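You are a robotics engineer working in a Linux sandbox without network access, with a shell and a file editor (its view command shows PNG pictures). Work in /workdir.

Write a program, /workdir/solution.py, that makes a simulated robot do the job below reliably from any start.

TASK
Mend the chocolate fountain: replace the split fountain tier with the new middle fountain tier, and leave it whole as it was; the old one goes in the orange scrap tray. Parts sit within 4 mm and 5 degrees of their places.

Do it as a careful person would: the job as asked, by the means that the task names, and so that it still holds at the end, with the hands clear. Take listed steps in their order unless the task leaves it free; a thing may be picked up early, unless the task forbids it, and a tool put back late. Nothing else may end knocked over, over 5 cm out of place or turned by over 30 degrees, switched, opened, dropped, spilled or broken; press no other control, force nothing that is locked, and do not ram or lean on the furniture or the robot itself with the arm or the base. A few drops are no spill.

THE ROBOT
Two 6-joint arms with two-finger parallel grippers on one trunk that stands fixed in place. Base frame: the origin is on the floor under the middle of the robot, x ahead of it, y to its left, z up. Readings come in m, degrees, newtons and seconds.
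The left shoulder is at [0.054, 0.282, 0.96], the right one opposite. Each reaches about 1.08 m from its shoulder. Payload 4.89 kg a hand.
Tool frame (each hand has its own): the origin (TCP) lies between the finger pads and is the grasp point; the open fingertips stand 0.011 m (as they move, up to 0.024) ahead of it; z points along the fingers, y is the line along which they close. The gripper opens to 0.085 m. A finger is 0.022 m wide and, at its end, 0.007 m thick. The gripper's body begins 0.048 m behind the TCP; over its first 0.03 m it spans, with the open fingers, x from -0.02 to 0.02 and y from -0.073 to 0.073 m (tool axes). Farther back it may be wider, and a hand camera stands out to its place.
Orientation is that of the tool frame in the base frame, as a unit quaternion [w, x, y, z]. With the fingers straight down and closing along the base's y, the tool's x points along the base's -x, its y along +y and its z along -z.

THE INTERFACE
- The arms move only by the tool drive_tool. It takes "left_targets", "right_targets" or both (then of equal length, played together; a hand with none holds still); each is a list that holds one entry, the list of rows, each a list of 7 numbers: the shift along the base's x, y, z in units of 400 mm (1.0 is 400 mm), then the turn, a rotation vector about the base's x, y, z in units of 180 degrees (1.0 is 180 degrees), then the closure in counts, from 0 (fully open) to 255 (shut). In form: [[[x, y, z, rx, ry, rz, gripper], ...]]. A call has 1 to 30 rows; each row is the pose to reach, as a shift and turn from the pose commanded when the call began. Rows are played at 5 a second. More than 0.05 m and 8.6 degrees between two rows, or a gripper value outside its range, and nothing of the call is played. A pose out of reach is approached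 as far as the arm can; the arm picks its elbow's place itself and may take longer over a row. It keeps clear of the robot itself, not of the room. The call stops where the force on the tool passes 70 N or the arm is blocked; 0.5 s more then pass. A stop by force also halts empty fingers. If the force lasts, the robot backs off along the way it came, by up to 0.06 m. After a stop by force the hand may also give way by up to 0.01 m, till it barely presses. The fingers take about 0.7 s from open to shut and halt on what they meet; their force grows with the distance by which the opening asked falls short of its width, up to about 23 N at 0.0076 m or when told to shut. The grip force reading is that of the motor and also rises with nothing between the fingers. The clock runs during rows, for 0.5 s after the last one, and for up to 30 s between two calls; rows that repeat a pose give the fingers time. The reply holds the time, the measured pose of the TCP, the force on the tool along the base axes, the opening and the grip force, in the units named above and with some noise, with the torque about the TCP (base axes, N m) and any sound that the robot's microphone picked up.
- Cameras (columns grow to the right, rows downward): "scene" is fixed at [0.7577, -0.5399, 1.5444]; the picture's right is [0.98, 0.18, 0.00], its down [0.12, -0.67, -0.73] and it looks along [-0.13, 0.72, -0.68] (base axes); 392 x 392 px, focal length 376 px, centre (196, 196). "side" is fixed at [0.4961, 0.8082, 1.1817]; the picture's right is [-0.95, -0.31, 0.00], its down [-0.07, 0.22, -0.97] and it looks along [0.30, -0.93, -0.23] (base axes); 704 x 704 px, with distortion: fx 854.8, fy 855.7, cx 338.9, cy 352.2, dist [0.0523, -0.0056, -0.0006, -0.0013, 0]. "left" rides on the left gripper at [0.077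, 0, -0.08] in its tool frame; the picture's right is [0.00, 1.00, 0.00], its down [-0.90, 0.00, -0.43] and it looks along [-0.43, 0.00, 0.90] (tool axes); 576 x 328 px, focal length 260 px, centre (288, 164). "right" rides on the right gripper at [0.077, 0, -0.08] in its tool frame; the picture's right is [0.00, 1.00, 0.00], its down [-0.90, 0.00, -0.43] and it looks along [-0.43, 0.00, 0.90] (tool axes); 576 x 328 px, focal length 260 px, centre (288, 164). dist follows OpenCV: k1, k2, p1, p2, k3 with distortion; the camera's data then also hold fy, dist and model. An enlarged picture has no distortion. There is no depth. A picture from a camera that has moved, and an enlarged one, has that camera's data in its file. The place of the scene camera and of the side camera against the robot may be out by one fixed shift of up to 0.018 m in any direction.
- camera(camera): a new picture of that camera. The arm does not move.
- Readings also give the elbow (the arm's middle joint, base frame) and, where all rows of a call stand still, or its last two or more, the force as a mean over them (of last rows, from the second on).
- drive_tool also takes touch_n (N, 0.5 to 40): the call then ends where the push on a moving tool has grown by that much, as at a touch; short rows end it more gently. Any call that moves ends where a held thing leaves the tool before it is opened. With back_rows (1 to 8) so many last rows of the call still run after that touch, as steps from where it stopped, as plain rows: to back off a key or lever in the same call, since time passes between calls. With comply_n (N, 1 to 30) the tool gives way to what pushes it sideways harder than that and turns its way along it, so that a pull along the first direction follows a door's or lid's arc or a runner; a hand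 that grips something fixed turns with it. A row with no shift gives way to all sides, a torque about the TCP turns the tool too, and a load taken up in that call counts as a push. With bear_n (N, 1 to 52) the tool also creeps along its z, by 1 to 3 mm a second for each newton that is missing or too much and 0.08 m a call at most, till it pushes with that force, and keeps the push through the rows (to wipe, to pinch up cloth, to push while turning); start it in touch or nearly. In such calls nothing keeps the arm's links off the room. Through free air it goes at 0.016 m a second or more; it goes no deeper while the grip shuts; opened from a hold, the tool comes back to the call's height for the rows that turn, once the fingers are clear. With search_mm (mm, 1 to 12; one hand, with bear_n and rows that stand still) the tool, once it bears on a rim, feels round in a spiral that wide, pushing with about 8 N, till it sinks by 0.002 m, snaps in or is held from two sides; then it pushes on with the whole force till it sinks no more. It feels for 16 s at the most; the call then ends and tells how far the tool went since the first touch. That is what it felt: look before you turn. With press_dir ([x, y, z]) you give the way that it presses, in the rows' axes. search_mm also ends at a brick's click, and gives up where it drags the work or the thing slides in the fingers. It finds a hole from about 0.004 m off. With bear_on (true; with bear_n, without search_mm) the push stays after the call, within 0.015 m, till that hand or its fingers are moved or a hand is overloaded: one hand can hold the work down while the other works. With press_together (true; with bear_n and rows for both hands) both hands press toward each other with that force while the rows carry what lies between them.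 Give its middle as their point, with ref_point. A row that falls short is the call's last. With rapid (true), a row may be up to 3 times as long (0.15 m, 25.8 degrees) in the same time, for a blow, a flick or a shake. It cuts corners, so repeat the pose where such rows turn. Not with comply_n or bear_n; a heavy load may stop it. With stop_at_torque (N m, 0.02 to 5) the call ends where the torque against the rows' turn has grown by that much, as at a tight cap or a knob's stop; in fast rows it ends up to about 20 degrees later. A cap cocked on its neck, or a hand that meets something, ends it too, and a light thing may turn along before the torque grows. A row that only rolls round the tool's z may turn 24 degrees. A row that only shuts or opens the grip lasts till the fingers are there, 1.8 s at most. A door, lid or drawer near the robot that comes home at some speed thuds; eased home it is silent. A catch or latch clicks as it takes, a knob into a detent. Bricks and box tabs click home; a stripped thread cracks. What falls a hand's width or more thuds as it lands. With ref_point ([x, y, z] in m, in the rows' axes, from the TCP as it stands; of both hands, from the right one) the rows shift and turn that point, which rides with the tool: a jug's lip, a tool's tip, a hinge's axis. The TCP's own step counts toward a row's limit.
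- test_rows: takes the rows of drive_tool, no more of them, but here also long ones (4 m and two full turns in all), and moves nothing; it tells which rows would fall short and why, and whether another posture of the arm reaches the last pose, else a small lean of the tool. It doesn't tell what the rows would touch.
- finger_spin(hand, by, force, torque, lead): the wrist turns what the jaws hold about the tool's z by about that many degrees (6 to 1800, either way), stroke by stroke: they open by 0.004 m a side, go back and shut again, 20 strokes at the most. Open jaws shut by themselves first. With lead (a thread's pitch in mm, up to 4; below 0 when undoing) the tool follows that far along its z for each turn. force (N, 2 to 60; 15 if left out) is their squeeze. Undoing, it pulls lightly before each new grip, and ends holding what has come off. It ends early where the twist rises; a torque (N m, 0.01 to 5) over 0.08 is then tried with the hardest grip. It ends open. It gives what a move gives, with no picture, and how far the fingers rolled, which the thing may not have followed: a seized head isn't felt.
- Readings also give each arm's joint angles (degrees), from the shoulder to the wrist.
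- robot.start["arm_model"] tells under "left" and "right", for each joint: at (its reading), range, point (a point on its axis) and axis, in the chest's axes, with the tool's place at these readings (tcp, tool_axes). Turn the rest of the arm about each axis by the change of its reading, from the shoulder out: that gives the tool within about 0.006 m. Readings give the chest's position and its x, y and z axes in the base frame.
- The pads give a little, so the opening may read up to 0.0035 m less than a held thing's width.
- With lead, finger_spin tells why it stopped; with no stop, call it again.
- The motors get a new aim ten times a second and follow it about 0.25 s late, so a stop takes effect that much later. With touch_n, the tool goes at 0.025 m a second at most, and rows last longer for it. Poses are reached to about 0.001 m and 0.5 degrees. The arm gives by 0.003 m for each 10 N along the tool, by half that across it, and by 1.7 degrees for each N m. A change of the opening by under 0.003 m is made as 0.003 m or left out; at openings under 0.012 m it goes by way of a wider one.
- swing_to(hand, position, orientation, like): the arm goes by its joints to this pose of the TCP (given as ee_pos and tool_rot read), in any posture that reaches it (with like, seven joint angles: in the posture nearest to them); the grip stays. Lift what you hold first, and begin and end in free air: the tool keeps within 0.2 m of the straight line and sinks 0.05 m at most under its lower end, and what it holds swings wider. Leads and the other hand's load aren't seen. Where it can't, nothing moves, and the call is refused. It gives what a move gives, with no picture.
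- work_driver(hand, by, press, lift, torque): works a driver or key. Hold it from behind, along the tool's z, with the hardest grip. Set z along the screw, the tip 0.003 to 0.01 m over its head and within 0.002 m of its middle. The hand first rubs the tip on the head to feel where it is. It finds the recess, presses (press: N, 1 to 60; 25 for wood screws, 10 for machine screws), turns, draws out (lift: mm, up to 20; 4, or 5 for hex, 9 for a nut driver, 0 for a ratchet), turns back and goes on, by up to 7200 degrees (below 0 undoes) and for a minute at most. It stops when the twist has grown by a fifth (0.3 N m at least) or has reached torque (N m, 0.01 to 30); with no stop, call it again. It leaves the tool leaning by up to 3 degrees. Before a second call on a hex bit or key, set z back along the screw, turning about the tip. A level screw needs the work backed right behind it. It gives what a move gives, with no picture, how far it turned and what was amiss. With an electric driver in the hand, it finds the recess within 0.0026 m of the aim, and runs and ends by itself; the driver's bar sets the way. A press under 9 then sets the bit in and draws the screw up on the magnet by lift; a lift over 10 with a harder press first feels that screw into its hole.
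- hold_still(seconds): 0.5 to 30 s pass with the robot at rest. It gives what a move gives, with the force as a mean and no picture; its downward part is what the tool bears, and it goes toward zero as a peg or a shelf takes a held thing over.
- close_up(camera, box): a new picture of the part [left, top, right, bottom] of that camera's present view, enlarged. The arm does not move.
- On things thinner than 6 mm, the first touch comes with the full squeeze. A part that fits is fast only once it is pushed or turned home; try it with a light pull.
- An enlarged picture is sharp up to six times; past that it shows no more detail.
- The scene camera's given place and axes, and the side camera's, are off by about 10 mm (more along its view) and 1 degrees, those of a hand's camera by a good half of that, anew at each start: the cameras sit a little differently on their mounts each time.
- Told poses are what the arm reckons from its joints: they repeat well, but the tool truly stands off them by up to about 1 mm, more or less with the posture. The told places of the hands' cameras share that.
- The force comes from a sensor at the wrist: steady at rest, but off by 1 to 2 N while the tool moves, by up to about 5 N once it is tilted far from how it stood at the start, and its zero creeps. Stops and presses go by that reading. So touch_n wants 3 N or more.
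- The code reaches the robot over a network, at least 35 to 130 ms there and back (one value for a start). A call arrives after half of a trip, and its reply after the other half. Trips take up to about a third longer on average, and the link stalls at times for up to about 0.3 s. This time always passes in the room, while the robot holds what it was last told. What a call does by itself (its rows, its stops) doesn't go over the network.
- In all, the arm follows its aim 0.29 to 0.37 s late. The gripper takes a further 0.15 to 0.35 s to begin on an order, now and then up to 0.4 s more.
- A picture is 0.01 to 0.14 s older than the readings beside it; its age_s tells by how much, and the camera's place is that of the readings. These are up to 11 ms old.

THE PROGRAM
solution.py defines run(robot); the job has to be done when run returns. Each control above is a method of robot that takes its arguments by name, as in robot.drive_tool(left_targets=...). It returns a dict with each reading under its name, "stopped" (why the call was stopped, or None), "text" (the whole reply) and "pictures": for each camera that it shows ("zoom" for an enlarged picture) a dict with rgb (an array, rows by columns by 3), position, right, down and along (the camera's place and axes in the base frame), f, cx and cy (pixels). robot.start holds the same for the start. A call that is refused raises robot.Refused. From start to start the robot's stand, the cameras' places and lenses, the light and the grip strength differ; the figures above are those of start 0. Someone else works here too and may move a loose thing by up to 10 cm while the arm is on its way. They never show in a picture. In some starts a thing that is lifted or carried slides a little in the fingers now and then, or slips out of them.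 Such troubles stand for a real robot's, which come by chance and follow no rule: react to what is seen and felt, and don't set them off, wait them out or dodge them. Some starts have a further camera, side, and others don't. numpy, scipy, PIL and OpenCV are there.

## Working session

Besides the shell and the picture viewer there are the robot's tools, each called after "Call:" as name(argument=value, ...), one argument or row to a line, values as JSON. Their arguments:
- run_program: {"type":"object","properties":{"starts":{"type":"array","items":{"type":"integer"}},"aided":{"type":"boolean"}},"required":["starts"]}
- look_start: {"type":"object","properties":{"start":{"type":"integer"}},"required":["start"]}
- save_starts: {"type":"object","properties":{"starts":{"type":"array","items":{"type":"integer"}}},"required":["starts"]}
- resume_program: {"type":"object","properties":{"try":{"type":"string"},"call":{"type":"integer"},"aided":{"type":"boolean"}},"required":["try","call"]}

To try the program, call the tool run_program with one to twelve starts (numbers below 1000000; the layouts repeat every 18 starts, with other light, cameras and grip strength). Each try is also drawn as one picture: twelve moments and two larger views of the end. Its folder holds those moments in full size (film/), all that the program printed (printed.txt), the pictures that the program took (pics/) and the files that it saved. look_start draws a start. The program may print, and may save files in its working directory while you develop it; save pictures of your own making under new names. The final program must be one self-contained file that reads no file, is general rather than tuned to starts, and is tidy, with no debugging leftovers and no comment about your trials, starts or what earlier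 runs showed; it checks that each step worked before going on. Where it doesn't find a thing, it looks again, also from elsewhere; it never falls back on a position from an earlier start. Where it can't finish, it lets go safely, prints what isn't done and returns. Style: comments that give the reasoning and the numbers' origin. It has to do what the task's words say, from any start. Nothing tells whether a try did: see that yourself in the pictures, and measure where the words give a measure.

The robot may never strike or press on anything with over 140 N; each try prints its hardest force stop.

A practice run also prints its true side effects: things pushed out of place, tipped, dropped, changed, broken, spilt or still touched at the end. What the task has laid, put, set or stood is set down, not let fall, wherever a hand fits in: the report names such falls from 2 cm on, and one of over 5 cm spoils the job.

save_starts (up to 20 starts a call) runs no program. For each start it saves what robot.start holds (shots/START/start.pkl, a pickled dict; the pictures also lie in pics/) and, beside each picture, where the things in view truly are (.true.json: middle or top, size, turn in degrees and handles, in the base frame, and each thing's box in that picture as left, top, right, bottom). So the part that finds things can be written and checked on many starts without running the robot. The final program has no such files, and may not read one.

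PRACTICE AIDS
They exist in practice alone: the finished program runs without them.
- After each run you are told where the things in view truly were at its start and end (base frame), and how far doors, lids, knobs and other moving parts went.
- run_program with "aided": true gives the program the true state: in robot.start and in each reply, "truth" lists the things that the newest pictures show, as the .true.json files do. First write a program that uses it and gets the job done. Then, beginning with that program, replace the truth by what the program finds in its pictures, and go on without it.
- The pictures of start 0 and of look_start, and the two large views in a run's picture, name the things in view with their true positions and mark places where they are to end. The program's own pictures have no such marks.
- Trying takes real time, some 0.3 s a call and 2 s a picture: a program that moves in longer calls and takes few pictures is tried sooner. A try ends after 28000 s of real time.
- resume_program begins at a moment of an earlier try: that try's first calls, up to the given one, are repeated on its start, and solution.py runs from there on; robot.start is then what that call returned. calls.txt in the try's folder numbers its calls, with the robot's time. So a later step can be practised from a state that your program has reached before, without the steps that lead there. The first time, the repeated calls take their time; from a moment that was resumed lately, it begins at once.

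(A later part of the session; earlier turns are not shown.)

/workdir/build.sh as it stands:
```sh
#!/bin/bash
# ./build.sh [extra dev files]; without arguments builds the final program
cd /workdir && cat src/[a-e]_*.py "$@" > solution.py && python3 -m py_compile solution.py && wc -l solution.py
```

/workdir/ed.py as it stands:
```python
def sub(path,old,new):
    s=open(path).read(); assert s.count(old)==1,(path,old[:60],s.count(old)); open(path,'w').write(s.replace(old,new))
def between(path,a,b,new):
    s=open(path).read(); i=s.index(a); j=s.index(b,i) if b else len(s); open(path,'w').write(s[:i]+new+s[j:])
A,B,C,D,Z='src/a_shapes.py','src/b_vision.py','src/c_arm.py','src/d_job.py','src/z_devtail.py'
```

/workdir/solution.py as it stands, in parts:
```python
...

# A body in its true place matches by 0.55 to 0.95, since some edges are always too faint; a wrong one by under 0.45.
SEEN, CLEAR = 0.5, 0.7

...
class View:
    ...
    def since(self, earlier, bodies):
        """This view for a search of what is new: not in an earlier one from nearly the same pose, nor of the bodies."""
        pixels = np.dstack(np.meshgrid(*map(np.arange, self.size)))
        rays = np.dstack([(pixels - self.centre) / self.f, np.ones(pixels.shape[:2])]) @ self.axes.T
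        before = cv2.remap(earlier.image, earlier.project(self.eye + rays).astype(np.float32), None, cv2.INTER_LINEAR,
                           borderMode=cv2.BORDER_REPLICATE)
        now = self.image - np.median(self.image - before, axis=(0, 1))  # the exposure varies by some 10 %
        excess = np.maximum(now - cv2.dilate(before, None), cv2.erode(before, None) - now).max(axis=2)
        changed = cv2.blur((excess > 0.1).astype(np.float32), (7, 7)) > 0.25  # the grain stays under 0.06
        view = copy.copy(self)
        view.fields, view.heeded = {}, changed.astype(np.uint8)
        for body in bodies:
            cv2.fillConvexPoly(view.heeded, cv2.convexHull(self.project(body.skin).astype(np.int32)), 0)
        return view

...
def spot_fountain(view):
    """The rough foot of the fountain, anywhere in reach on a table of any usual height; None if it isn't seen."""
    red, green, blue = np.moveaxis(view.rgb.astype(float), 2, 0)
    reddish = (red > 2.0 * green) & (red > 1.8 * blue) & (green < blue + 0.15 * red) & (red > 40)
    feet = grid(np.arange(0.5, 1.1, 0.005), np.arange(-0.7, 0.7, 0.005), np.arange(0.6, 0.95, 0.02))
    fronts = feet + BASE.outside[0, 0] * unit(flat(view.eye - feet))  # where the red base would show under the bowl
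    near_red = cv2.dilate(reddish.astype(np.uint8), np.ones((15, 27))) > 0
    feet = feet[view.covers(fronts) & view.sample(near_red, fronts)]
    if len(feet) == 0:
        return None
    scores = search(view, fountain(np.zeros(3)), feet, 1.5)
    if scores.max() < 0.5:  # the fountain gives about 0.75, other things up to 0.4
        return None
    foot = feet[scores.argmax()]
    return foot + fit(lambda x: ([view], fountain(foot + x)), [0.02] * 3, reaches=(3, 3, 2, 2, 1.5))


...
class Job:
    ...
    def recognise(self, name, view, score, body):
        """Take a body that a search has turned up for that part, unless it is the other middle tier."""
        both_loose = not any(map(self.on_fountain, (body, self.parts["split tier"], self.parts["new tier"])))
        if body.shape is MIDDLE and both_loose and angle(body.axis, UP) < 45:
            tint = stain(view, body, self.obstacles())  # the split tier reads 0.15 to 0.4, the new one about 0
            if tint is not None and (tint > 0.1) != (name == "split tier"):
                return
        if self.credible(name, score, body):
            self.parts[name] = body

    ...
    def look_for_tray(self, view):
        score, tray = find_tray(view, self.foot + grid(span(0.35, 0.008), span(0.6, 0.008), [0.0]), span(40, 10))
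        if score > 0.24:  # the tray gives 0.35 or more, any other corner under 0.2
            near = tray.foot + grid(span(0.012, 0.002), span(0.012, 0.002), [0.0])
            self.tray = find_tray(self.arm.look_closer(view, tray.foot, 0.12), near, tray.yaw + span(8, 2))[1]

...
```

Call:
run_program(
  starts=[112,113,114,115,116,117,118,119,120,121,122,123],
)

```text
start 112: the program ran to its end; ended at 212 s after 130 calls; force stops 0; side effects: none; picture: runs/022_start112/film.png
truly, at the start (base frame, m): large fountain tier middle [0.84, 0.12, 0.868], turned -90.0 degrees; middle fountain tier middle [0.725, -0.08, 0.776], turned -90.0 degrees; small fountain tier middle [0.84, 0.12, 0.96], turned -90.0 degrees; fountain auger middle [0.84, 0.12, 0.911], turned -90.0 degrees; fountain crown middle [0.84, 0.12, 0.995], turned -90.0 degrees; split fountain tier middle [0.84, 0.12, 0.914], turned -90.0 degrees; orange scrap tray top [0.875, -0.215, 0.753], turned -90.0 degrees
truly, at the end (base frame, m): large fountain tier middle [0.84, 0.12, 0.868], turned -90.0 degrees; middle fountain tier middle [0.84, 0.12, 0.914], turned -90.0 degrees; small fountain tier middle [0.839, 0.121, 0.96], turned -89.0 degrees; fountain auger middle [0.84, 0.12, 0.911], turned -90.0 degrees; fountain crown middle [0.84, 0.12, 0.995], turned -89.0 degrees; split fountain tier middle [0.877, -0.214, 0.78], turned -97.0 degrees; orange scrap tray top [0.875, -0.215, 0.753], turned -90.0 degrees
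The fountain is whole and the split tier is in the tray.
t 212.3 pics 55

start 113: the program ran to its end; ended at 229 s after 134 calls; force stops 0; side effects: none; picture: runs/022_start113/film.png
truly, at the start (base frame, m): large fountain tier middle [0.84, 0.17, 0.868], turned -90.0 degrees; middle fountain tier middle [0.725, -0.03, 0.776], turned -90.0 degrees; small fountain tier middle [0.84, 0.17, 0.96], turned -90.0 degrees; fountain auger middle [0.84, 0.17, 0.911], turned -90.0 degrees; fountain crown middle [0.84, 0.17, 0.995], turned -90.0 degrees; split fountain tier middle [0.84, 0.17, 0.914], turned -90.0 degrees; orange scrap tray top [0.875, -0.165, 0.753], turned -90.0 degrees
truly, at the end (base frame, m): large fountain tier middle [0.84, 0.17, 0.868], turned -90.0 degrees; middle fountain tier middle [0.84, 0.171, 0.914], turned -91.0 degrees; small fountain tier middle [0.84, 0.171, 0.96], turned -81.0 degrees; fountain auger middle [0.84, 0.17, 0.911], turned -89.0 degrees; fountain crown middle [0.84, 0.17, 0.995], turned -90.0 degrees; split fountain tier middle [0.878, -0.164, 0.78], turned -105.0 degrees; orange scrap tray top [0.875, -0.165, 0.753], turned -90.0 degrees
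The fountain is whole and the split tier is in the tray.
t 229.2 pics 48

start 114: the program ran to its end; ended at 358 s after 210 calls; force stops 0; side effects: none; picture: runs/022_start114/film.png
truly, at the start (base frame, m): large fountain tier middle [0.84, 0.22, 0.868], turned -90.0 degrees; middle fountain tier middle [0.725, 0.02, 0.776], turned -90.0 degrees; small fountain tier middle [0.84, 0.22, 0.96], turned -90.0 degrees; fountain auger middle [0.84, 0.22, 0.911], turned -90.0 degrees; fountain crown middle [0.84, 0.22, 0.995], turned -90.0 degrees; split fountain tier middle [0.84, 0.22, 0.914], turned -90.0 degrees; orange scrap tray top [0.875, -0.115, 0.753], turned -90.0 degrees
truly, at the end (base frame, m): large fountain tier middle [0.84, 0.22, 0.868], turned -90.0 degrees; middle fountain tier middle [0.84, 0.22, 0.914], turned -90.0 degrees; small fountain tier middle [0.84, 0.22, 0.96], turned -23.0 degrees; fountain auger middle [0.84, 0.22, 0.911], turned -93.0 degrees; fountain crown middle [0.841, 0.22, 0.995], turned -19.0 degrees; split fountain tier middle [0.876, -0.116, 0.78], turned -77.0 degrees; orange scrap tray top [0.875, -0.115, 0.753], turned -90.0 degrees
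The fountain is whole and the split tier is in the tray.
t 358.1 pics 86

start 115: the program ran to its end; ended at 219 s after 126 calls; force stops 0; side effects: none; picture: runs/022_start115/film.png
truly, at the start (base frame, m): large fountain tier middle [0.84, 0.12, 0.868], turned -90.0 degrees; middle fountain tier middle [0.725, -0.08, 0.776], turned -90.0 degrees; small fountain tier middle [0.84, 0.12, 0.96], turned -90.0 degrees; fountain auger middle [0.84, 0.12, 0.911], turned -90.0 degrees; fountain crown middle [0.84, 0.12, 0.995], turned -90.0 degrees; split fountain tier middle [0.84, 0.12, 0.914], turned -90.0 degrees; orange scrap tray top [0.875, -0.215, 0.753], turned -90.0 degrees
truly, at the end (base frame, m): large fountain tier middle [0.84, 0.12, 0.868], turned -90.0 degrees; middle fountain tier middle [0.84, 0.12, 0.914], turned -93.0 degrees; small fountain tier middle [0.84, 0.12, 0.96], turned -87.0 degrees; fountain auger middle [0.84, 0.12, 0.911], turned -90.0 degrees; fountain crown middle [0.84, 0.119, 0.995], turned -74.0 degrees; split fountain tier middle [0.875, -0.216, 0.78], turned -95.0 degrees; orange scrap tray top [0.875, -0.215, 0.753], turned -90.0 degrees
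The fountain is whole and the split tier is in the tray.
t 219.2 pics 47

start 116: the program ran to its end; ended at 187 s after 112 calls; force stops 0; side effects: none; picture: runs/022_start116/film.png
truly, at the start (base frame, m): large fountain tier middle [0.84, 0.17, 0.868], turned -90.0 degrees; middle fountain tier middle [0.725, -0.03, 0.776], turned -90.0 degrees; small fountain tier middle [0.84, 0.17, 0.96], turned -90.0 degrees; fountain auger middle [0.84, 0.17, 0.911], turned -90.0 degrees; fountain crown middle [0.84, 0.17, 0.995], turned -90.0 degrees; split fountain tier middle [0.84, 0.17, 0.914], turned -90.0 degrees; orange scrap tray top [0.875, -0.165, 0.753], turned -90.0 degrees
truly, at the end (base frame, m): large fountain tier middle [0.84, 0.17, 0.868], turned -90.0 degrees; middle fountain tier middle [0.84, 0.17, 0.914], turned -91.0 degrees; small fountain tier middle [0.839, 0.17, 0.96], turned -89.0 degrees; fountain auger middle [0.839, 0.169, 0.911], turned -92.0 degrees; fountain crown middle [0.84, 0.17, 0.995], turned -88.0 degrees; split fountain tier middle [0.876, -0.163, 0.78], turned -104.0 degrees; orange scrap tray top [0.875, -0.165, 0.753], turned -90.0 degrees
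The fountain is whole and the split tier is in the tray.
t 186.9 pics 44

start 117: the program ran to its end; ended at 196 s after 112 calls; force stops 0; side effects: none; picture: runs/022_start117/film.png
truly, at the start (base frame, m): large fountain tier middle [0.84, 0.22, 0.868], turned -90.0 degrees; middle fountain tier middle [0.725, 0.02, 0.776], turned -90.0 degrees; small fountain tier middle [0.84, 0.22, 0.96], turned -90.0 degrees; fountain auger middle [0.84, 0.22, 0.911], turned -90.0 degrees; fountain crown middle [0.84, 0.22, 0.995], turned -90.0 degrees; split fountain tier middle [0.84, 0.22, 0.914], turned -90.0 degrees; orange scrap tray top [0.875, -0.115, 0.753], turned -90.0 degrees
truly, at the end (base frame, m): large fountain tier middle [0.84, 0.22, 0.868], turned -90.0 degrees; middle fountain tier middle [0.84, 0.22, 0.914], turned -90.0 degrees; small fountain tier middle [0.84, 0.22, 0.96], turned -90.0 degrees; fountain auger middle [0.84, 0.22, 0.911], turned -90.0 degrees; fountain crown middle [0.84, 0.219, 0.995], turned -91.0 degrees; split fountain tier middle [0.876, -0.116, 0.78], turned -105.0 degrees; orange scrap tray top [0.875, -0.115, 0.753], turned -90.0 degrees
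The fountain is whole and the split tier is in the tray.
t 195.6 pics 44

start 118: the program ran to its end; ended at 197 s after 112 calls; force stops 0; side effects: none; picture: runs/022_start118/film.png
truly, at the start (base frame, m): large fountain tier middle [0.84, 0.12, 0.868], turned -90.0 degrees; middle fountain tier middle [0.725, -0.08, 0.776], turned -90.0 degrees; small fountain tier middle [0.84, 0.12, 0.96], turned -90.0 degrees; fountain auger middle [0.84, 0.12, 0.911], turned -90.0 degrees; fountain crown middle [0.84, 0.12, 0.995], turned -90.0 degrees; split fountain tier middle [0.84, 0.12, 0.914], turned -90.0 degrees; orange scrap tray top [0.875, -0.215, 0.753], turned -90.0 degrees
truly, at the end (base frame, m): large fountain tier middle [0.84, 0.12, 0.868], turned -90.0 degrees; middle fountain tier middle [0.839, 0.12, 0.914], turned -90.0 degrees; small fountain tier middle [0.84, 0.12, 0.96], turned -89.0 degrees; fountain auger middle [0.84, 0.12, 0.911], turned -91.0 degrees; fountain crown middle [0.84, 0.119, 0.995], turned -89.0 degrees; split fountain tier middle [0.876, -0.214, 0.78], turned -97.0 degrees; orange scrap tray top [0.875, -0.215, 0.753], turned -90.0 degrees
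The fountain is whole and the split tier is in the tray.
t 197.4 pics 44

start 119: the program ran to its end; ended at 196 s after 117 calls; force stops 0; side effects: none; picture: runs/022_start119/film.png
truly, at the start (base frame, m): large fountain tier middle [0.84, 0.17, 0.868], turned -90.0 degrees; middle fountain tier middle [0.725, -0.03, 0.776], turned -90.0 degrees; small fountain tier middle [0.84, 0.17, 0.96], turned -90.0 degrees; fountain auger middle [0.84, 0.17, 0.911], turned -90.0 degrees; fountain crown middle [0.84, 0.17, 0.995], turned -90.0 degrees; split fountain tier middle [0.84, 0.17, 0.914], turned -90.0 degrees; orange scrap tray top [0.875, -0.165, 0.753], turned -90.0 degrees
truly, at the end (base frame, m): large fountain tier middle [0.84, 0.171, 0.868], turned -89.0 degrees; middle fountain tier middle [0.84, 0.17, 0.914], turned -96.0 degrees; small fountain tier middle [0.84, 0.17, 0.96], turned -84.0 degrees; fountain auger middle [0.84, 0.17, 0.911], turned -90.0 degrees; fountain crown middle [0.84, 0.171, 0.995], turned -89.0 degrees; split fountain tier middle [0.876, -0.165, 0.78], turned -105.0 degrees; orange scrap tray top [0.875, -0.165, 0.753], turned -90.0 degrees
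The fountain is whole and the split tier is in the tray.
t 196.2 pics 46

start 120: the program ran to its end; ended at 186 s after 112 calls; force stops 0; side effects: none; picture: runs/022_start120/film.png
truly, at the start (base frame, m): large fountain tier middle [0.84, 0.22, 0.868], turned -90.0 degrees; middle fountain tier middle [0.725, 0.02, 0.776], turned -90.0 degrees; small fountain tier middle [0.84, 0.22, 0.96], turned -90.0 degrees; fountain auger middle [0.84, 0.22, 0.911], turned -90.0 degrees; fountain crown middle [0.84, 0.22, 0.995], turned -90.0 degrees; split fountain tier middle [0.84, 0.22, 0.914], turned -90.0 degrees; orange scrap tray top [0.875, -0.115, 0.753], turned -90.0 degrees
truly, at the end (base frame, m): large fountain tier middle [0.84, 0.22, 0.868], turned -90.0 degrees; middle fountain tier middle [0.841, 0.22, 0.914], turned -94.0 degrees; small fountain tier middle [0.84, 0.22, 0.96], turned -81.0 degrees; fountain auger middle [0.84, 0.22, 0.911], turned -90.0 degrees; fountain crown middle [0.841, 0.22, 0.995], turned -80.0 degrees; split fountain tier middle [0.879, -0.115, 0.78], turned -96.0 degrees; orange scrap tray top [0.875, -0.115, 0.753], turned -90.0 degrees
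The fountain is whole and the split tier is in the tray.
t 185.6 pics 44

start 121: the program ran to its end; ended at 189 s after 112 calls; force stops 0; side effects: none; picture: runs/022_start121/film.png
truly, at the start (base frame, m): large fountain tier middle [0.84, 0.12, 0.868], turned -90.0 degrees; middle fountain tier middle [0.725, -0.08, 0.776], turned -90.0 degrees; small fountain tier middle [0.84, 0.12, 0.96], turned -90.0 degrees; fountain auger middle [0.84, 0.12, 0.911], turned -90.0 degrees; fountain crown middle [0.84, 0.12, 0.995], turned -90.0 degrees; split fountain tier middle [0.84, 0.12, 0.914], turned -90.0 degrees; orange scrap tray top [0.875, -0.215, 0.753], turned -90.0 degrees
truly, at the end (base frame, m): large fountain tier middle [0.84, 0.12, 0.868], turned -90.0 degrees; middle fountain tier middle [0.84, 0.12, 0.914], turned -99.0 degrees; small fountain tier middle [0.84, 0.12, 0.96], turned -89.0 degrees; fountain auger middle [0.84, 0.12, 0.911], turned -90.0 degrees; fountain crown middle [0.84, 0.12, 0.995], turned -90.0 degrees; split fountain tier middle [0.876, -0.216, 0.78], turned -95.0 degrees; orange scrap tray top [0.875, -0.215, 0.753], turned -90.0 degrees
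The fountain is whole and the split tier is in the tray.
t 189.4 pics 44

start 122: the program ran to its end; ended at 227 s after 137 calls; force stops 0; side effects: none; picture: runs/022_start122/film.png
truly, at the start (base frame, m): large fountain tier middle [0.84, 0.17, 0.868], turned -90.0 degrees; middle fountain tier middle [0.725, -0.03, 0.776], turned -90.0 degrees; small fountain tier middle [0.84, 0.17, 0.96], turned -90.0 degrees; fountain auger middle [0.84, 0.17, 0.911], turned -90.0 degrees; fountain crown middle [0.84, 0.17, 0.995], turned -90.0 degrees; split fountain tier middle [0.84, 0.17, 0.914], turned -90.0 degrees; orange scrap tray top [0.875, -0.165, 0.753], turned -90.0 degrees
truly, at the end (base frame, m): large fountain tier middle [0.84, 0.17, 0.868], turned -90.0 degrees; middle fountain tier middle [0.841, 0.17, 0.914], turned -90.0 degrees; small fountain tier middle [0.84, 0.171, 0.96], turned -59.0 degrees; fountain auger middle [0.84, 0.17, 0.911], turned -92.0 degrees; fountain crown middle [0.839, 0.17, 0.995], turned -89.0 degrees; split fountain tier middle [0.876, -0.164, 0.78], turned -104.0 degrees; orange scrap tray top [0.875, -0.165, 0.753], turned -90.0 degrees
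The fountain is whole and the split tier is in the tray.
t 227.4 pics 50

start 123: the program ran to its end; ended at 193 s after 112 calls; force stops 0; side effects: none; picture: runs/022_start123/film.png
truly, at the start (base frame, m): large fountain tier middle [0.84, 0.22, 0.868], turned -90.0 degrees; middle fountain tier middle [0.725, 0.02, 0.776], turned -90.0 degrees; small fountain tier middle [0.84, 0.22, 0.96], turned -90.0 degrees; fountain auger middle [0.84, 0.22, 0.911], turned -90.0 degrees; fountain crown middle [0.84, 0.22, 0.995], turned -90.0 degrees; split fountain tier middle [0.84, 0.22, 0.914], turned -90.0 degrees; orange scrap tray top [0.875, -0.115, 0.753], turned -90.0 degrees
truly, at the end (base frame, m): large fountain tier middle [0.84, 0.22, 0.868], turned -90.0 degrees; middle fountain tier middle [0.839, 0.221, 0.914], turned -91.0 degrees; small fountain tier middle [0.839, 0.22, 0.96], turned -90.0 degrees; fountain auger middle [0.84, 0.22, 0.911], turned -90.0 degrees; fountain crown middle [0.84, 0.22, 0.995], turned -89.0 degrees; split fountain tier middle [0.876, -0.116, 0.78], turned -105.0 degrees; orange scrap tray top [0.875, -0.115, 0.753], turned -90.0 degrees
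The fountain is whole and the split tier is in the tray.
t 193.1 pics 44
```

```bash
cd /workdir && python3 story.py 022; grep -E "##|recognise|look_for|measure_load|plan" runs/022_start114/log.txt | sed 's/  */ /g' | cut -c1-150 | head -70
```

```text
022_start112
022_start113
   70.9 left [] [0.8389 0.1706 1.0736] [-1.4, -0.7, 2.1] 0.0275
   70.9 ## it slipped out of the fingers. small tier.
   145 right_auger auger
022_start114
   73.9 left [] [0.8396 0.2261 1.0534] [-0.4, -1.6, -1.0] 0.0447
   73.9 ## it slipped out of the fingers. crown.
   112 left ['heard: thud'] [0.838 0.3715 1.0031] [-1.1, -2.1, -1.5] 0.0279
   112 ## it slipped out of the fingers. small tier.
   124 confirm small tier last #42 False [892 351 794] t80.0
   129 confirm small tier last #44 False [820 355 798] t60.0
   156 left ['heard: thud'] [0.8581 0.0304 0.9115] [-0.7, -2.2, -1.7] 0.0279
   156 ## it slipped out of the fingers. split tier.
   225 right_auger auger
   251 plan small tier -> [840 514 777] t111 open 0.018 slant 159 at [0.9146 0.3317 0.8256] z [ 0.14 -0.75 -0.65] x [-0.95 -0.28 0.13]
   277 plan small tier -> [840 219 961] t0.0 open 0.085 slant 60 at [0.8246 0.4931 0.7758] z [ 0.34 0.69 -0.63] x [0.26 0.58 0.77]
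022_start115
   53.9 left ['heard: thud'] [0.839 0.2869 0.8357] [0.3, -1.5, -0.6] 0.044
   53.9 ## it slipped out of the fingers. crown.
   81.7 feel True short [ 0.8 -0.4 6. ]
   134 right_auger auger
022_start116
022_start117
022_start118
022_start119
022_start120
022_start121
022_start122
   140 left [] [0.8381 0.4647 0.8627] [-0.6, -0.4, -0.4] 0.0279
   140 ## it slipped out of the fingers. small tier.
   171 right_auger auger
022_start123
 51.8 look_for_tray #22 (array([ 0.8762, -0.1164, 0.7501]), np.float64(0.0)) 1.3s
 51.8 recognise #24 new tier True m0.75 [725.9 19. 776.5] t0.0 0.0s
 51.8 look_for_standing #22 new tier 0.6s
 61.1 ## Taking the crown.
 61.1 plan crown -> [840.4 394.6 766.1] t0.0 open 0.085 slant 30 at [0.8389 0.2198 1.0137] z [ 0.5 -0.07 -0.87] x [-0.86 0.11 -0.5 ] 2.2s
 66.2 sight recognise #27 crown True m0.84 [840.9 219.7 995.8] t0.4 0.1s
 70.2 sight recognise #28 crown True m0.84 [840.4 219.6 995.7] t0.2 0.1s
 73.9 ## Setback: it slipped out of the fingers.
 78.1 recognise #30 crown True m0.81 [839.2 220. 996. ] t0.3 0.0s
 78.1 ## Taking the crown.
 78.1 plan crown -> [840.4 394.6 766.1] t0.0 open 0.085 slant 30 at [0.8376 0.2202 1.0136] z [ 0.5 -0.07 -0.86] x [-0.86 0.11 -0.5 ] 2.7s
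 82.7 sight recognise #31 crown True m0.83 [839.3 219.9 996. ] t0.4 0.1s
 86.6 sight recognise #32 crown True m0.83 [839. 220. 995.8] t0.2 0.1s
 92.5 measure_load #33 m0.78 held [0.2 0.9 3.4] slant 30.5 [840.5 395.6 805.8] t0.4 0.2s
 99.2 sight recognise #34 crown True m0.91 [840.2 394.6 766. ] t0.4 0.1s
 99.2 ## Taking the small tier.
 99.2 plan small tier -> [840.4 514.6 777.1] t0.0 open 0.085 slant 45 at [0.8383 0.2199 0.9872] z [ 0.7 -0.09 -0.71] x [-0.7 0.09 -0.71] 1.4s
 103.0 sight recognise #35 small tier True m0.81 [839.7 220.2 960.9] t0.2 0.1s
 106.9 sight recognise #36 small tier True m0.84 [839.5 220.1 961. ] t0.1 0.2s
 112.0 ## Setback: it slipped out of the fingers.
 117.0 recognise #38 small tier False m0.20 [813.9 199.1 982.6] t0.3 0.0s
 120.0 look_for_standing #39 small tier 1.1s
 142.2 recognise #48 small tier True m0.84 [914.3 308.1 770.9] t109.9 0.0s
 142.2 ## Taking the split tier.
 142.2 plan split tier -> [ 876.2 -116.4 781.1] t0.0 open 0.085 slant 45 at [0.8383 0.2199 0.9412] z [ 0.7 -0.09 -0.71] x [-0.7 0.09 -0.71] 1.3s
 146.7 sight recognise #49 split tier True m0.82 [840.3 219.8 915.1] t0.0 0.1s
 150.8 sight recognise #50 split tier True m0.81 [840.1 219.8 914.8] t0.1 0.2s
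 156.5 ## Setback: it slipped out of the fingers.
 164.9 look_for_standing #53 split tier 2.3s
 177.2 recognise #60 split tier True m0.79 [861.6 54.2 792.1] t17.6 0.0s
 177.2 ## Taking the split tier.
 177.2 plan split tier -> [ 876.2 -116.4 781.1] t0.0 open 0.085 slant 30 at [0.8524 0.0535 0.8171] z [ 0.68 -0.19 -0.71] x [-0.59 0.43 -0.68] 1.1s
 180.9 sight recognise #61 split tier True m0.79 [861.1 54.5 791.9] t17.4 0.1s
 184.8 sight recognise #62 split tier True m0.80 [860.8 54.6 792. ] t17.4 0.1s
 192.4 measure_load #63 m0.83 held [-0.5 0.1 3.1] slant 29.7 [ 876.3 -115.9 821.5] t0.4 0.2s
 200.1 sight recognise #64 split tier True m0.79 [ 876.4 -116.1 780.9] t0.1 0.1s
 200.1 ## Taking the new tier.
 225.2 plan new tier -> [840.4 219.6 915.1] t0.0 open 0.085 slant 45 at [0.7239 0.0198 0.8026] z [ 0.65 -0.27 -0.71] x [-0.65 0.27 -0.71] 1.0s
 229.1 sight recognise #65 new tier True m0.83 [725.6 19.8 776.8] t0.3 0.1s
 233.0 sight recognise #66 new tier True m0.86 [724.9 19.7 777.1] t0.1 0.2s
 239.6 measure_load #67 m0.82 held [-0.6 -0.1 2.3] slant 45.4 [ 841.1 220.6 1046.8] t0.5 0.1s
 251.6 sight recognise #68 new tier True m0.74 [841.1 219.7 915.1] t0.2 0.1s
 251.6 ## Taking the small tier.
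 251.6 plan small tier -> [840.4 514.6 777.8] t111.0 open 0.018 slant 159 at [0.9146 0.3317 0.8256] z [ 0.14 -0.75 -0.65] x [-0.95 -0.28 0.13] 0.9s
 257.5 sight recognise #69 small tier True m0.78 [914.5 311.6 775.3] t108.5 0.1s
 261.1 sight recognise #70 small tier True m0.80 [912.4 312.9 776.8] t109.9 0.1s
 268.1 measure_load #71 m0.73 held [ 2. 13.8 77.5] slant 156.9 [837.2 510.4 818.5] t109.6 0.1s
 277.0 sight recognise #72 small tier True m0.89 [834.5 514.2 773.4] t110.6 0.1s
 277.0 ## Taking the small tier.
 277.0 plan small tier -> [840.4 219.6 961.1] t0.0 open 0.085 slant 60 at [0.8246 0.4931 0.7758] z [ 0.34 0.69 -0.63] x [0.26 0.58 0.77] 1.2s
 286.6 sight recognise #73 small tier True m0.77 [832.4 520.3 776.2] t110.7 0.1s
 290.7 sight recognise #74 small tier True m0.84 [832.3 520.2 776.1] t110.3 0.1s
 300.3 measure_load #75 m0.89 held [-8.1 0.9 8.3] slant 59.8 [ 840.9 220.2 1046.8] t0.5 0.1s
 309.5 sight recognise #76 small tier True m0.76 [840.4 219.8 961.1] t0.5 0.1s
 309.5 ## Taking the crown.
 309.5 plan crown -> [840.4 219.6 996.1] t0.0 open 0.085 slant 30 at [0.8386 0.3946 0.7836] z [ 0.51 0. -0.86] x [-0.86 0. -0.51] 2.2s
 314.1 sight recognise #77 crown True m0.76 [846.7 379.2 770.4] t51.6 5.3s
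 314.1 plan crown -> [840.4 219.6 996.1] t0.0 open 0.085 slant 45 at [0.8519 0.3682 0.7827] z [-0.04 0.11 -0.99] x [-0.44 0.89 0.12] 2.5s
 325.3 sight recognise #78 crown True m0.67 [847.1 379. 769.5] t51.8 5.7s
 335.0 sight recognise #79 crown True m0.80 [847. 378.9 769.9] t51.4 0.1s
 341.9 measure_load #80 m0.80 held [-0.4 0.4 2.8] slant 44.9 [ 840.2 220.4 1036.7] t0.4 0.1s
 348.7 sight recognise #81 crown True m0.86 [842.3 219.8 995.6] t0.2 0.1s
 351.5 sight recognise #83 split tier True m0.82 [ 876.4 -116.6 780.6] t0.2 0.1s
 354.9 sight recognise #85 new tier True m0.79 [841.1 219.7 915. ] t0.1 0.1s
 354.9 sight recognise #85 small tier True m0.81 [841.1 219.6 961.1] t0.2 0.1s
 354.9 sight recognise #85 crown True m0.78 [842.4 219.7 996. ] t0.2 0.1s
 358.1 ## The fountain is whole and the split tier is in the tray.
```

```bash
cd /workdir && cat > /tmp/e3.py <<'EOF'
import sys; sys.path.insert(0,'/workdir')
from ed import *
sub(B,'''# A body in its true place matches by 0.55 to 0.95, since some edges are always too faint; a wrong one by under 0.45.
''','''# The share of a body's edges that a picture has to bear out: half for it to count as seen, since steel against steel
# leaves some edges too faint, and more than two thirds for no wider search to be needed.
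''')
sub(B,"  # the exposure varies by some 10 %","  # takes out a change of exposure")
sub(B,"  # the grain stays under 0.06","  # 10 % is more than a camera's grain")
sub(B,'''    if scores.max() < 0.5:  # the fountain gives about 0.75, other things up to 0.4
''','''    if scores.max() < SEEN:
''')
sub(D,"  # the tray gives 0.35 or more, any other corner under 0.2","  # half the step from grey to orange, all the way round")
sub(D,"  # the split tier reads 0.15 to 0.4, the new one about 0","  # clean steel has none, chocolate well over 10 %")
EOF
python3 /tmp/e3.py && ./build.sh && awk 'length>120 {print FNR": "length}' solution.py; grep -n "#" solution.py | sed 's/^\([0-9]*\):[^#]*#/\1 #/' | cut -c1-135; grep -nE "open\(|pickle|truth|import " solution.py
```

```text
1348 solution.py
34 # ---------------------------------------------------------------- geometry
85 # cells of the two tables; the border exceeds any sphere of the hand
91 # For sight it is not hollow, and is worn thinner by one cell, so that a point on it does not hide itself.
110 # The sizes of this make of fountain, measured in close pictures.  A tier is a dome with a neck on top; the spigot
111 # under each part sinks 8 mm into the neck below, so the parts follow each other at 46 mm.
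118 # foot above the mat
176 # A cone's outline lies where its normal is square to the line of sight.
193 # measured in close pictures
233 # ---------------------------------------------------------------- seeing
235 # The share of a body's edges that a picture has to bear out: half for it to count as seen, since steel against steel
236 # leaves some edges too faint, and more than two thirds for no wider search to be needed.
261 # In logarithms, contrast does not depend on the light; the 25 counts keep the grain in dark places down.
277 # takes out a change of exposure
279 # 10 % is more than a camera's grain
308 # the fingers' range from the camera
333 # 3 % a pixel is faint
344 # The slope's direction, doubled, so that dark on light and light on dark count the same.
358 # The outline changes slowly with the place, so one serves for all the shifts in a tile of 12.5 cm.
393 # edges that don't agree count less in each round
407 # A few edges fit almost anywhere, so a body that is more than half hidden counts for less.
476 # among so many poses, some always fit a little better by chance
486 # where the red base would show under the bowl
500 # Such a camera sees the fountain shifted, mostly across the picture, and leaning a little.
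515 # the hand cameras are off by 6 mm and 0.7 degrees
523 # one view is good to 0.5 mm and 0.1 degrees
535 # about 0.5 on the tray, 0.15 on wood, 0 on red or grey
541 # The outline is the foot of a wall that faces the camera, and the rim of any other.
544 # in pixels
555 # just above the dome, in and outside the stain
560 # the steel mirrors red things here and there
570 # Shade changes the brightness by up to a half, but hardly the hue.
576 # ---------------------------------------------------------------- the arm
578 # the gripper's full opening
579 # just inside the limits of a row, 0.05 m and 8.6 degrees
580 # of the arm's reach is never used, since the elbow does not quite straighten
582 # The places of the two wrist joints, the reach to spare, and the angles (degrees) of which attitude() makes the pose.
584 # A way to hold a part: the opening that the fingers come and go with, that on the part, and the part in tool axes.
590 # the tips run on an arc, 11 to 24 mm ahead of the TCP
621 # the opening on the held part, and the one that lets it go
625 # The links' sizes: the arm swings in an upright plane about its root, and the wrist stands off that plane.
639 # On a thin rim the opening tells nothing, but the robot reports the loss as well.
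677 # the arm slopes by up to 30 degrees
683 # The wrist's middle joint is 6 cm in radius; the forearm's end reaches 8 cm beyond the joint that it carries.
690 # twenty rows turn by less than half a turn
696 # The last row comes twice, so that the arm is at rest when it is read and when it takes a picture.
758 # ---------------------------------------------------------------- the job
761 # what belongs on the large tier, from below
763 # Each shape is gripped across a round wall.  With the fingers at a slant from its axis (degrees), the auger passes
764 # beside the palm, and the camera has the part and what is under it in view.
768 # Failing that, its rim is pinched: the radius and height of the wall's edge, and the wall's slope from the axis.
770 # The tilts at which a part can be left lying, from its outline; from 80 degrees the crown rolls on to 51.
773 # From where the table is searched: the point looked at (ahead, and to the arm's side, of the fountain), the hand's
774 # tilt, its distance and its swing.  The first shows the whole mat, the others what the fountain and fingers hide.
777 # round the bowl and up to the auger's top
778 # from here the fingers come in along their length; it puts the hand above any loose part
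779 # a carried part clears the auger by this much
791 # mm of the wall between the pads
799 # the wall is straight for 12 mm or more
809 # the middle of the fountain's underside, and so the level of the mat
810 # each part's body as last seen; None while it is missing
812 # a grid on the mat, and how far plain mat reaches round each place
813 # from each station, before anything was moved
814 # the parts that no station showed
815 # tool poses on the way to which something went wrong
816 # whether the auger may have been knocked
818 # What is where
828 # inside the task's 4 mm and 5 degrees; a spigot that misses its neck is 8 mm high
846 # Moving about
859 # only a part is kept low, where a fall would do it no harm
892 # Finding things
901 # well above any table
913 # Rolling the camera tells its shift and turn from the fountain's place; swinging round gives the depth.
926 # the table is 9 mm under the mat
933 # clean steel has none, chocolate well over 10 %
963 # half the step from grey to orange, all the way round
982 # a part that stands on its head has much the same outline
1025 # its spigot is at most 8 mm in the neck below
1052 # Planning
1061 # The first 2 cm of room outweigh all else; then more room, up to 5 cm, counts for more than a short way.
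1062 # Level with the fountain, the way leads along the table, and a part that falls has room to roll.
1080 # Best with the hand in the arm's plane, 8 mm of room and 4 cm of reach to spare.
1084 # with the first pose, the part goes on turned about its axis as it was found
1108 # with no other way left, those that failed are worth another try
1111 # Handling
1127 # from so near, the bowl may hide it
1147 # 1 cm short of its width gives the full squeeze, yet the fingers can't close on the auger if the part slips.
1153 # they centre it
1185 # It goes down from over the auger's top, or elsewhere from higher than the tray's rim.
1203 # The bore clears the auger's flights by 1.5 mm.  Where it lands on them, places 2 and 4 mm aside are tried.
1214 # leaning more, it would bind on the auger
1225 # the tips reach 16 mm down, and stay above the flights
1231 # The order of work
1301 # it may lie where another part was thought to be, so nothing loose is taken for granted
8:import collections
9:import contextlib
10:import copy
11:import itertools
13:import cv2
14:import numpy as np
15:from scipy.ndimage import maximum_filter1d
16:from scipy.optimize import least_squares
17:from scipy.spatial.transform import Rotation, Slerp
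```

Call:
run_program(
  starts=[2001,2002,2003,2004,2005,2006,2007,2008,2009,2010,2011,2012],
)

```text
start 2001: the program ran to its end; ended at 188 s after 112 calls; force stops 0; side effects: none; picture: runs/023_start2001/film.png
truly, at the start (base frame, m): large fountain tier middle [0.84, 0.22, 0.868], turned -90.0 degrees; middle fountain tier middle [0.725, 0.02, 0.776], turned -90.0 degrees; small fountain tier middle [0.84, 0.22, 0.96], turned -90.0 degrees; fountain auger middle [0.84, 0.22, 0.911], turned -90.0 degrees; fountain crown middle [0.84, 0.22, 0.995], turned -90.0 degrees; split fountain tier middle [0.84, 0.22, 0.914], turned -90.0 degrees; orange scrap tray top [0.875, -0.115, 0.753], turned -90.0 degrees
truly, at the end (base frame, m): large fountain tier middle [0.84, 0.22, 0.868], turned -90.0 degrees; middle fountain tier middle [0.84, 0.22, 0.914], turned -94.0 degrees; small fountain tier middle [0.84, 0.221, 0.96], turned -86.0 degrees; fountain auger middle [0.84, 0.22, 0.911], turned -90.0 degrees; fountain crown middle [0.84, 0.22, 0.995], turned -90.0 degrees; split fountain tier middle [0.876, -0.116, 0.78], turned -105.0 degrees; orange scrap tray top [0.875, -0.115, 0.753], turned -90.0 degrees
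Taking the crown.
Taking the small tier.
Taking the split tier.
Taking the new tier.
Taking the small tier.
Taking the crown.
The fountain is whole and the split tier is in the tray.

start 2002: the program ran to its end; ended at 233 s after 137 calls; force stops 0; side effects: none; picture: runs/023_start2002/film.png
truly, at the start (base frame, m): large fountain tier middle [0.84, 0.12, 0.868], turned -90.0 degrees; middle fountain tier middle [0.725, -0.08, 0.776], turned -90.0 degrees; small fountain tier middle [0.84, 0.12, 0.96], turned -90.0 degrees; fountain auger middle [0.84, 0.12, 0.911], turned -90.0 degrees; fountain crown middle [0.84, 0.12, 0.995], turned -90.0 degrees; split fountain tier middle [0.84, 0.12, 0.914], turned -90.0 degrees; orange scrap tray top [0.875, -0.215, 0.753], turned -90.0 degrees
truly, at the end (base frame, m): large fountain tier middle [0.84, 0.12, 0.868], turned -90.0 degrees; middle fountain tier middle [0.84, 0.12, 0.914], turned -93.0 degrees; small fountain tier middle [0.84, 0.12, 0.96], turned -87.0 degrees; fountain auger middle [0.84, 0.12, 0.911], turned -92.0 degrees; fountain crown middle [0.841, 0.12, 0.995], turned -88.0 degrees; split fountain tier middle [0.876, -0.214, 0.78], turned -96.0 degrees; orange scrap tray top [0.875, -0.215, 0.753], turned -90.0 degrees
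Taking the crown.
Taking the small tier.
Taking the split tier.
Taking the new tier.
Setback: it slipped out of the fingers.
Taking the new tier.
Taking the small tier.
Taking the crown.
The fountain is whole and the split tier is in the tray.

start 2003: the program ran to its end; ended at 180 s after 112 calls; force stops 0; side effects: none; picture: runs/023_start2003/film.png
truly, at the start (base frame, m): large fountain tier middle [0.84, 0.17, 0.868], turned -90.0 degrees; middle fountain tier middle [0.725, -0.03, 0.776], turned -90.0 degrees; small fountain tier middle [0.84, 0.17, 0.96], turned -90.0 degrees; fountain auger middle [0.84, 0.17, 0.911], turned -90.0 degrees; fountain crown middle [0.84, 0.17, 0.995], turned -90.0 degrees; split fountain tier middle [0.84, 0.17, 0.914], turned -90.0 degrees; orange scrap tray top [0.875, -0.165, 0.753], turned -90.0 degrees
truly, at the end (base frame, m): large fountain tier middle [0.84, 0.17, 0.868], turned -90.0 degrees; middle fountain tier middle [0.841, 0.17, 0.914], turned -91.0 degrees; small fountain tier middle [0.84, 0.17, 0.96], turned -90.0 degrees; fountain auger middle [0.84, 0.17, 0.911], turned -90.0 degrees; fountain crown middle [0.84, 0.17, 0.995], turned -89.0 degrees; split fountain tier middle [0.876, -0.166, 0.78], turned -105.0 degrees; orange scrap tray top [0.875, -0.165, 0.753], turned -90.0 degrees
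Taking the crown.
Taking the small tier.
Taking the split tier.
Taking the new tier.
Taking the small tier.
Taking the crown.
The fountain is whole and the split tier is in the tray.

start 2004: the program ran to its end; ended at 209 s after 112 calls; force stops 0; side effects: none; picture: runs/023_start2004/film.png
truly, at the start (base frame, m): large fountain tier middle [0.84, 0.22, 0.868], turned -90.0 degrees; middle fountain tier middle [0.725, 0.02, 0.776], turned -90.0 degrees; small fountain tier middle [0.84, 0.22, 0.96], turned -90.0 degrees; fountain auger middle [0.84, 0.22, 0.911], turned -90.0 degrees; fountain crown middle [0.84, 0.22, 0.995], turned -90.0 degrees; split fountain tier middle [0.84, 0.22, 0.914], turned -90.0 degrees; orange scrap tray top [0.875, -0.115, 0.753], turned -90.0 degrees
truly, at the end (base frame, m): large fountain tier middle [0.84, 0.22, 0.868], turned -90.0 degrees; middle fountain tier middle [0.839, 0.22, 0.914], turned -91.0 degrees; small fountain tier middle [0.839, 0.22, 0.96], turned -90.0 degrees; fountain auger middle [0.84, 0.22, 0.911], turned -90.0 degrees; fountain crown middle [0.839, 0.22, 0.995], turned -89.0 degrees; split fountain tier middle [0.873, -0.116, 0.78], turned -105.0 degrees; orange scrap tray top [0.875, -0.115, 0.753], turned -90.0 degrees
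Taking the crown.
Taking the small tier.
Taking the split tier.
Taking the new tier.
Taking the small tier.
Taking the crown.
The fountain is whole and the split tier is in the tray.

start 2005: the program ran to its end; ended at 202 s after 126 calls; force stops 0; side effects: none; picture: runs/023_start2005/film.png
truly, at the start (base frame, m): large fountain tier middle [0.84, 0.12, 0.868], turned -90.0 degrees; middle fountain tier middle [0.725, -0.08, 0.776], turned -90.0 degrees; small fountain tier middle [0.84, 0.12, 0.96], turned -90.0 degrees; fountain auger middle [0.84, 0.12, 0.911], turned -90.0 degrees; fountain crown middle [0.84, 0.12, 0.995], turned -90.0 degrees; split fountain tier middle [0.84, 0.12, 0.914], turned -90.0 degrees; orange scrap tray top [0.875, -0.215, 0.753], turned -90.0 degrees
truly, at the end (base frame, m): large fountain tier middle [0.84, 0.12, 0.868], turned -90.0 degrees; middle fountain tier middle [0.84, 0.121, 0.914], turned -90.0 degrees; small fountain tier middle [0.839, 0.12, 0.96], turned -89.0 degrees; fountain auger middle [0.84, 0.12, 0.911], turned -91.0 degrees; fountain crown middle [0.84, 0.119, 0.995], turned -22.0 degrees; split fountain tier middle [0.876, -0.214, 0.78], turned -97.0 degrees; orange scrap tray top [0.875, -0.215, 0.753], turned -90.0 degrees
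Taking the crown.
Setback: it slipped out of the fingers.
Taking the small tier.
Taking the split tier.
Taking the new tier.
Taking the small tier.
Taking the crown.
The fountain is whole and the split tier is in the tray.

start 2006: the program ran to its end; ended at 216 s after 137 calls; force stops 0; side effects: none; picture: runs/023_start2006/film.png
truly, at the start (base frame, m): large fountain tier middle [0.84, 0.17, 0.868], turned -90.0 degrees; middle fountain tier middle [0.725, -0.03, 0.776], turned -90.0 degrees; small fountain tier middle [0.84, 0.17, 0.96], turned -90.0 degrees; fountain auger middle [0.84, 0.17, 0.911], turned -90.0 degrees; fountain crown middle [0.84, 0.17, 0.995], turned -90.0 degrees; split fountain tier middle [0.84, 0.17, 0.914], turned -90.0 degrees; orange scrap tray top [0.875, -0.165, 0.753], turned -90.0 degrees
truly, at the end (base frame, m): large fountain tier middle [0.84, 0.17, 0.868], turned -90.0 degrees; middle fountain tier middle [0.841, 0.17, 0.914], turned -90.0 degrees; small fountain tier middle [0.84, 0.17, 0.96], turned -57.0 degrees; fountain auger middle [0.84, 0.17, 0.911], turned -90.0 degrees; fountain crown middle [0.84, 0.17, 0.995], turned -90.0 degrees; split fountain tier middle [0.877, -0.166, 0.78], turned -105.0 degrees; orange scrap tray top [0.875, -0.165, 0.753], turned -90.0 degrees
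Taking the crown.
Taking the small tier.
Taking the split tier.
Taking the new tier.
Taking the small tier.
Setback: it slipped out of the fingers.
Taking the small tier.
Taking the crown.
The fountain is whole and the split tier is in the tray.

start 2007: the program ran to its end; ended at 173 s after 112 calls; force stops 0; side effects: none; picture: runs/023_start2007/film.png
truly, at the start (base frame, m): large fountain tier middle [0.84, 0.22, 0.868], turned -90.0 degrees; middle fountain tier middle [0.725, 0.02, 0.776], turned -90.0 degrees; small fountain tier middle [0.84, 0.22, 0.96], turned -90.0 degrees; fountain auger middle [0.84, 0.22, 0.911], turned -90.0 degrees; fountain crown middle [0.84, 0.22, 0.995], turned -90.0 degrees; split fountain tier middle [0.84, 0.22, 0.914], turned -90.0 degrees; orange scrap tray top [0.875, -0.115, 0.753], turned -90.0 degrees
truly, at the end (base frame, m): large fountain tier middle [0.84, 0.22, 0.868], turned -90.0 degrees; middle fountain tier middle [0.84, 0.22, 0.914], turned -91.0 degrees; small fountain tier middle [0.84, 0.219, 0.96], turned -89.0 degrees; fountain auger middle [0.84, 0.22, 0.911], turned -90.0 degrees; fountain crown middle [0.84, 0.22, 0.995], turned -90.0 degrees; split fountain tier middle [0.874, -0.119, 0.78], turned -105.0 degrees; orange scrap tray top [0.875, -0.115, 0.753], turned -90.0 degrees
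Taking the crown.
Taking the small tier.
Taking the split tier.
Taking the new tier.
Taking the small tier.
Taking the crown.
The fountain is whole and the split tier is in the tray.

start 2008: the program ran to its end; ended at 174 s after 112 calls; force stops 0; side effects: none; picture: runs/023_start2008/film.png
truly, at the start (base frame, m): large fountain tier middle [0.84, 0.12, 0.868], turned -90.0 degrees; middle fountain tier middle [0.725, -0.08, 0.776], turned -90.0 degrees; small fountain tier middle [0.84, 0.12, 0.96], turned -90.0 degrees; fountain auger middle [0.84, 0.12, 0.911], turned -90.0 degrees; fountain crown middle [0.84, 0.12, 0.995], turned -90.0 degrees; split fountain tier middle [0.84, 0.12, 0.914], turned -90.0 degrees; orange scrap tray top [0.875, -0.215, 0.753], turned -90.0 degrees
truly, at the end (base frame, m): large fountain tier middle [0.84, 0.12, 0.868], turned -90.0 degrees; middle fountain tier middle [0.84, 0.12, 0.914], turned -90.0 degrees; small fountain tier middle [0.841, 0.12, 0.96], turned -89.0 degrees; fountain auger middle [0.84, 0.12, 0.911], turned -91.0 degrees; fountain crown middle [0.841, 0.12, 0.995], turned -88.0 degrees; split fountain tier middle [0.876, -0.216, 0.78], turned -96.0 degrees; orange scrap tray top [0.875, -0.215, 0.753], turned -90.0 degrees
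Taking the crown.
Taking the small tier.
Taking the split tier.
Taking the new tier.
Taking the small tier.
Taking the crown.
The fountain is whole and the split tier is in the tray.

start 2009: the program ran to its end; ended at 76 s after 59 calls; force stops 0; side effects: none; picture: runs/023_start2009/film.png
truly, at the start (base frame, m): large fountain tier middle [0.84, 0.17, 0.868], turned -90.0 degrees; middle fountain tier middle [0.725, -0.03, 0.776], turned -90.0 degrees; small fountain tier middle [0.84, 0.17, 0.96], turned -90.0 degrees; fountain auger middle [0.84, 0.17, 0.911], turned -90.0 degrees; fountain crown middle [0.84, 0.17, 0.995], turned -90.0 degrees; split fountain tier middle [0.84, 0.17, 0.914], turned -90.0 degrees; orange scrap tray top [0.875, -0.165, 0.753], turned -90.0 degrees
truly, at the end (base frame, m): large fountain tier middle [0.84, 0.17, 0.868], turned -90.0 degrees; middle fountain tier middle [0.725, -0.03, 0.776], turned -90.0 degrees; small fountain tier middle [0.84, 0.17, 0.96], turned -90.0 degrees; fountain auger middle [0.84, 0.17, 0.911], turned -90.0 degrees; fountain crown middle [0.84, 0.17, 0.995], turned -90.0 degrees; split fountain tier middle [0.84, 0.17, 0.914], turned -90.0 degrees; orange scrap tray top [0.875, -0.165, 0.753], turned -90.0 degrees; chocolate fountain base middle [0.84, 0.17, 0.799], turned -90.0 degrees; fountain kit board middle [0.8, 0.17, 0.759], turned -90.0 degrees
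Stopping: the fountain was not found.
Not done: the new tier is not on its seat; the split tier is not in the tray.

start 2010: the program ran to its end; ended at 385 s after 227 calls; force stops 0; side effects: none; picture: runs/023_start2010/film.png
truly, at the start (base frame, m): large fountain tier middle [0.84, 0.22, 0.868], turned -90.0 degrees; middle fountain tier middle [0.725, 0.02, 0.776], turned -90.0 degrees; small fountain tier middle [0.84, 0.22, 0.96], turned -90.0 degrees; fountain auger middle [0.84, 0.22, 0.911], turned -90.0 degrees; fountain crown middle [0.84, 0.22, 0.995], turned -90.0 degrees; split fountain tier middle [0.84, 0.22, 0.914], turned -90.0 degrees; orange scrap tray top [0.875, -0.115, 0.753], turned -90.0 degrees
truly, at the end (base frame, m): large fountain tier middle [0.839, 0.22, 0.868], turned -90.0 degrees; middle fountain tier middle [0.84, 0.22, 0.914], turned -94.0 degrees; small fountain tier middle [0.841, 0.22, 0.96], turned -87.0 degrees; fountain auger middle [0.84, 0.22, 0.911], turned -92.0 degrees; fountain crown middle [0.84, 0.22, 0.995], turned 20.0 degrees; split fountain tier middle [0.877, -0.116, 0.78], turned -95.0 degrees; orange scrap tray top [0.875, -0.115, 0.753], turned -90.0 degrees
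Taking the crown.
Taking the small tier.
Taking the split tier.
Taking the new tier.
Taking the small tier.
Taking the crown.
Setback: it slipped out of the fingers.
Taking the crown.
The fountain is whole and the split tier is in the tray.

start 2011: the program ran to its end; ended at 182 s after 112 calls; force stops 0; side effects: none; picture: runs/023_start2011/film.png
truly, at the start (base frame, m): large fountain tier middle [0.84, 0.12, 0.868], turned -90.0 degrees; middle fountain tier middle [0.725, -0.08, 0.776], turned -90.0 degrees; small fountain tier middle [0.84, 0.12, 0.96], turned -90.0 degrees; fountain auger middle [0.84, 0.12, 0.911], turned -90.0 degrees; fountain crown middle [0.84, 0.12, 0.995], turned -90.0 degrees; split fountain tier middle [0.84, 0.12, 0.914], turned -90.0 degrees; orange scrap tray top [0.875, -0.215, 0.753], turned -90.0 degrees
truly, at the end (base frame, m): large fountain tier middle [0.84, 0.12, 0.868], turned -90.0 degrees; middle fountain tier middle [0.841, 0.12, 0.914], turned -90.0 degrees; small fountain tier middle [0.84, 0.12, 0.96], turned -89.0 degrees; fountain auger middle [0.84, 0.12, 0.911], turned -90.0 degrees; fountain crown middle [0.839, 0.12, 0.995], turned -89.0 degrees; split fountain tier middle [0.876, -0.214, 0.78], turned -97.0 degrees; orange scrap tray top [0.875, -0.215, 0.753], turned -90.0 degrees
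Taking the crown.
Taking the small tier.
Taking the split tier.
Taking the new tier.
Taking the small tier.
Taking the crown.
The fountain is whole and the split tier is in the tray.

start 2012: the program ran to its end; ended at 189 s after 112 calls; force stops 0; side effects: none; picture: runs/023_start2012/film.png
truly, at the start (base frame, m): large fountain tier middle [0.84, 0.17, 0.868], turned -90.0 degrees; middle fountain tier middle [0.725, -0.03, 0.776], turned -90.0 degrees; small fountain tier middle [0.84, 0.17, 0.96], turned -90.0 degrees; fountain auger middle [0.84, 0.17, 0.911], turned -90.0 degrees; fountain crown middle [0.84, 0.17, 0.995], turned -90.0 degrees; split fountain tier middle [0.84, 0.17, 0.914], turned -90.0 degrees; orange scrap tray top [0.875, -0.165, 0.753], turned -90.0 degrees
truly, at the end (base frame, m): large fountain tier middle [0.84, 0.17, 0.868], turned -90.0 degrees; middle fountain tier middle [0.84, 0.171, 0.914], turned -90.0 degrees; small fountain tier middle [0.84, 0.17, 0.96], turned -90.0 degrees; fountain auger middle [0.84, 0.17, 0.911], turned -90.0 degrees; fountain crown middle [0.839, 0.17, 0.995], turned -89.0 degrees; split fountain tier middle [0.876, -0.164, 0.78], turned -105.0 degrees; orange scrap tray top [0.875, -0.165, 0.753], turned -90.0 degrees
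Taking the crown.
Taking the small tier.
Taking the split tier.
Taking the new tier.
Taking the small tier.
Taking the crown.
The fountain is whole and the split tier is in the tray.
```

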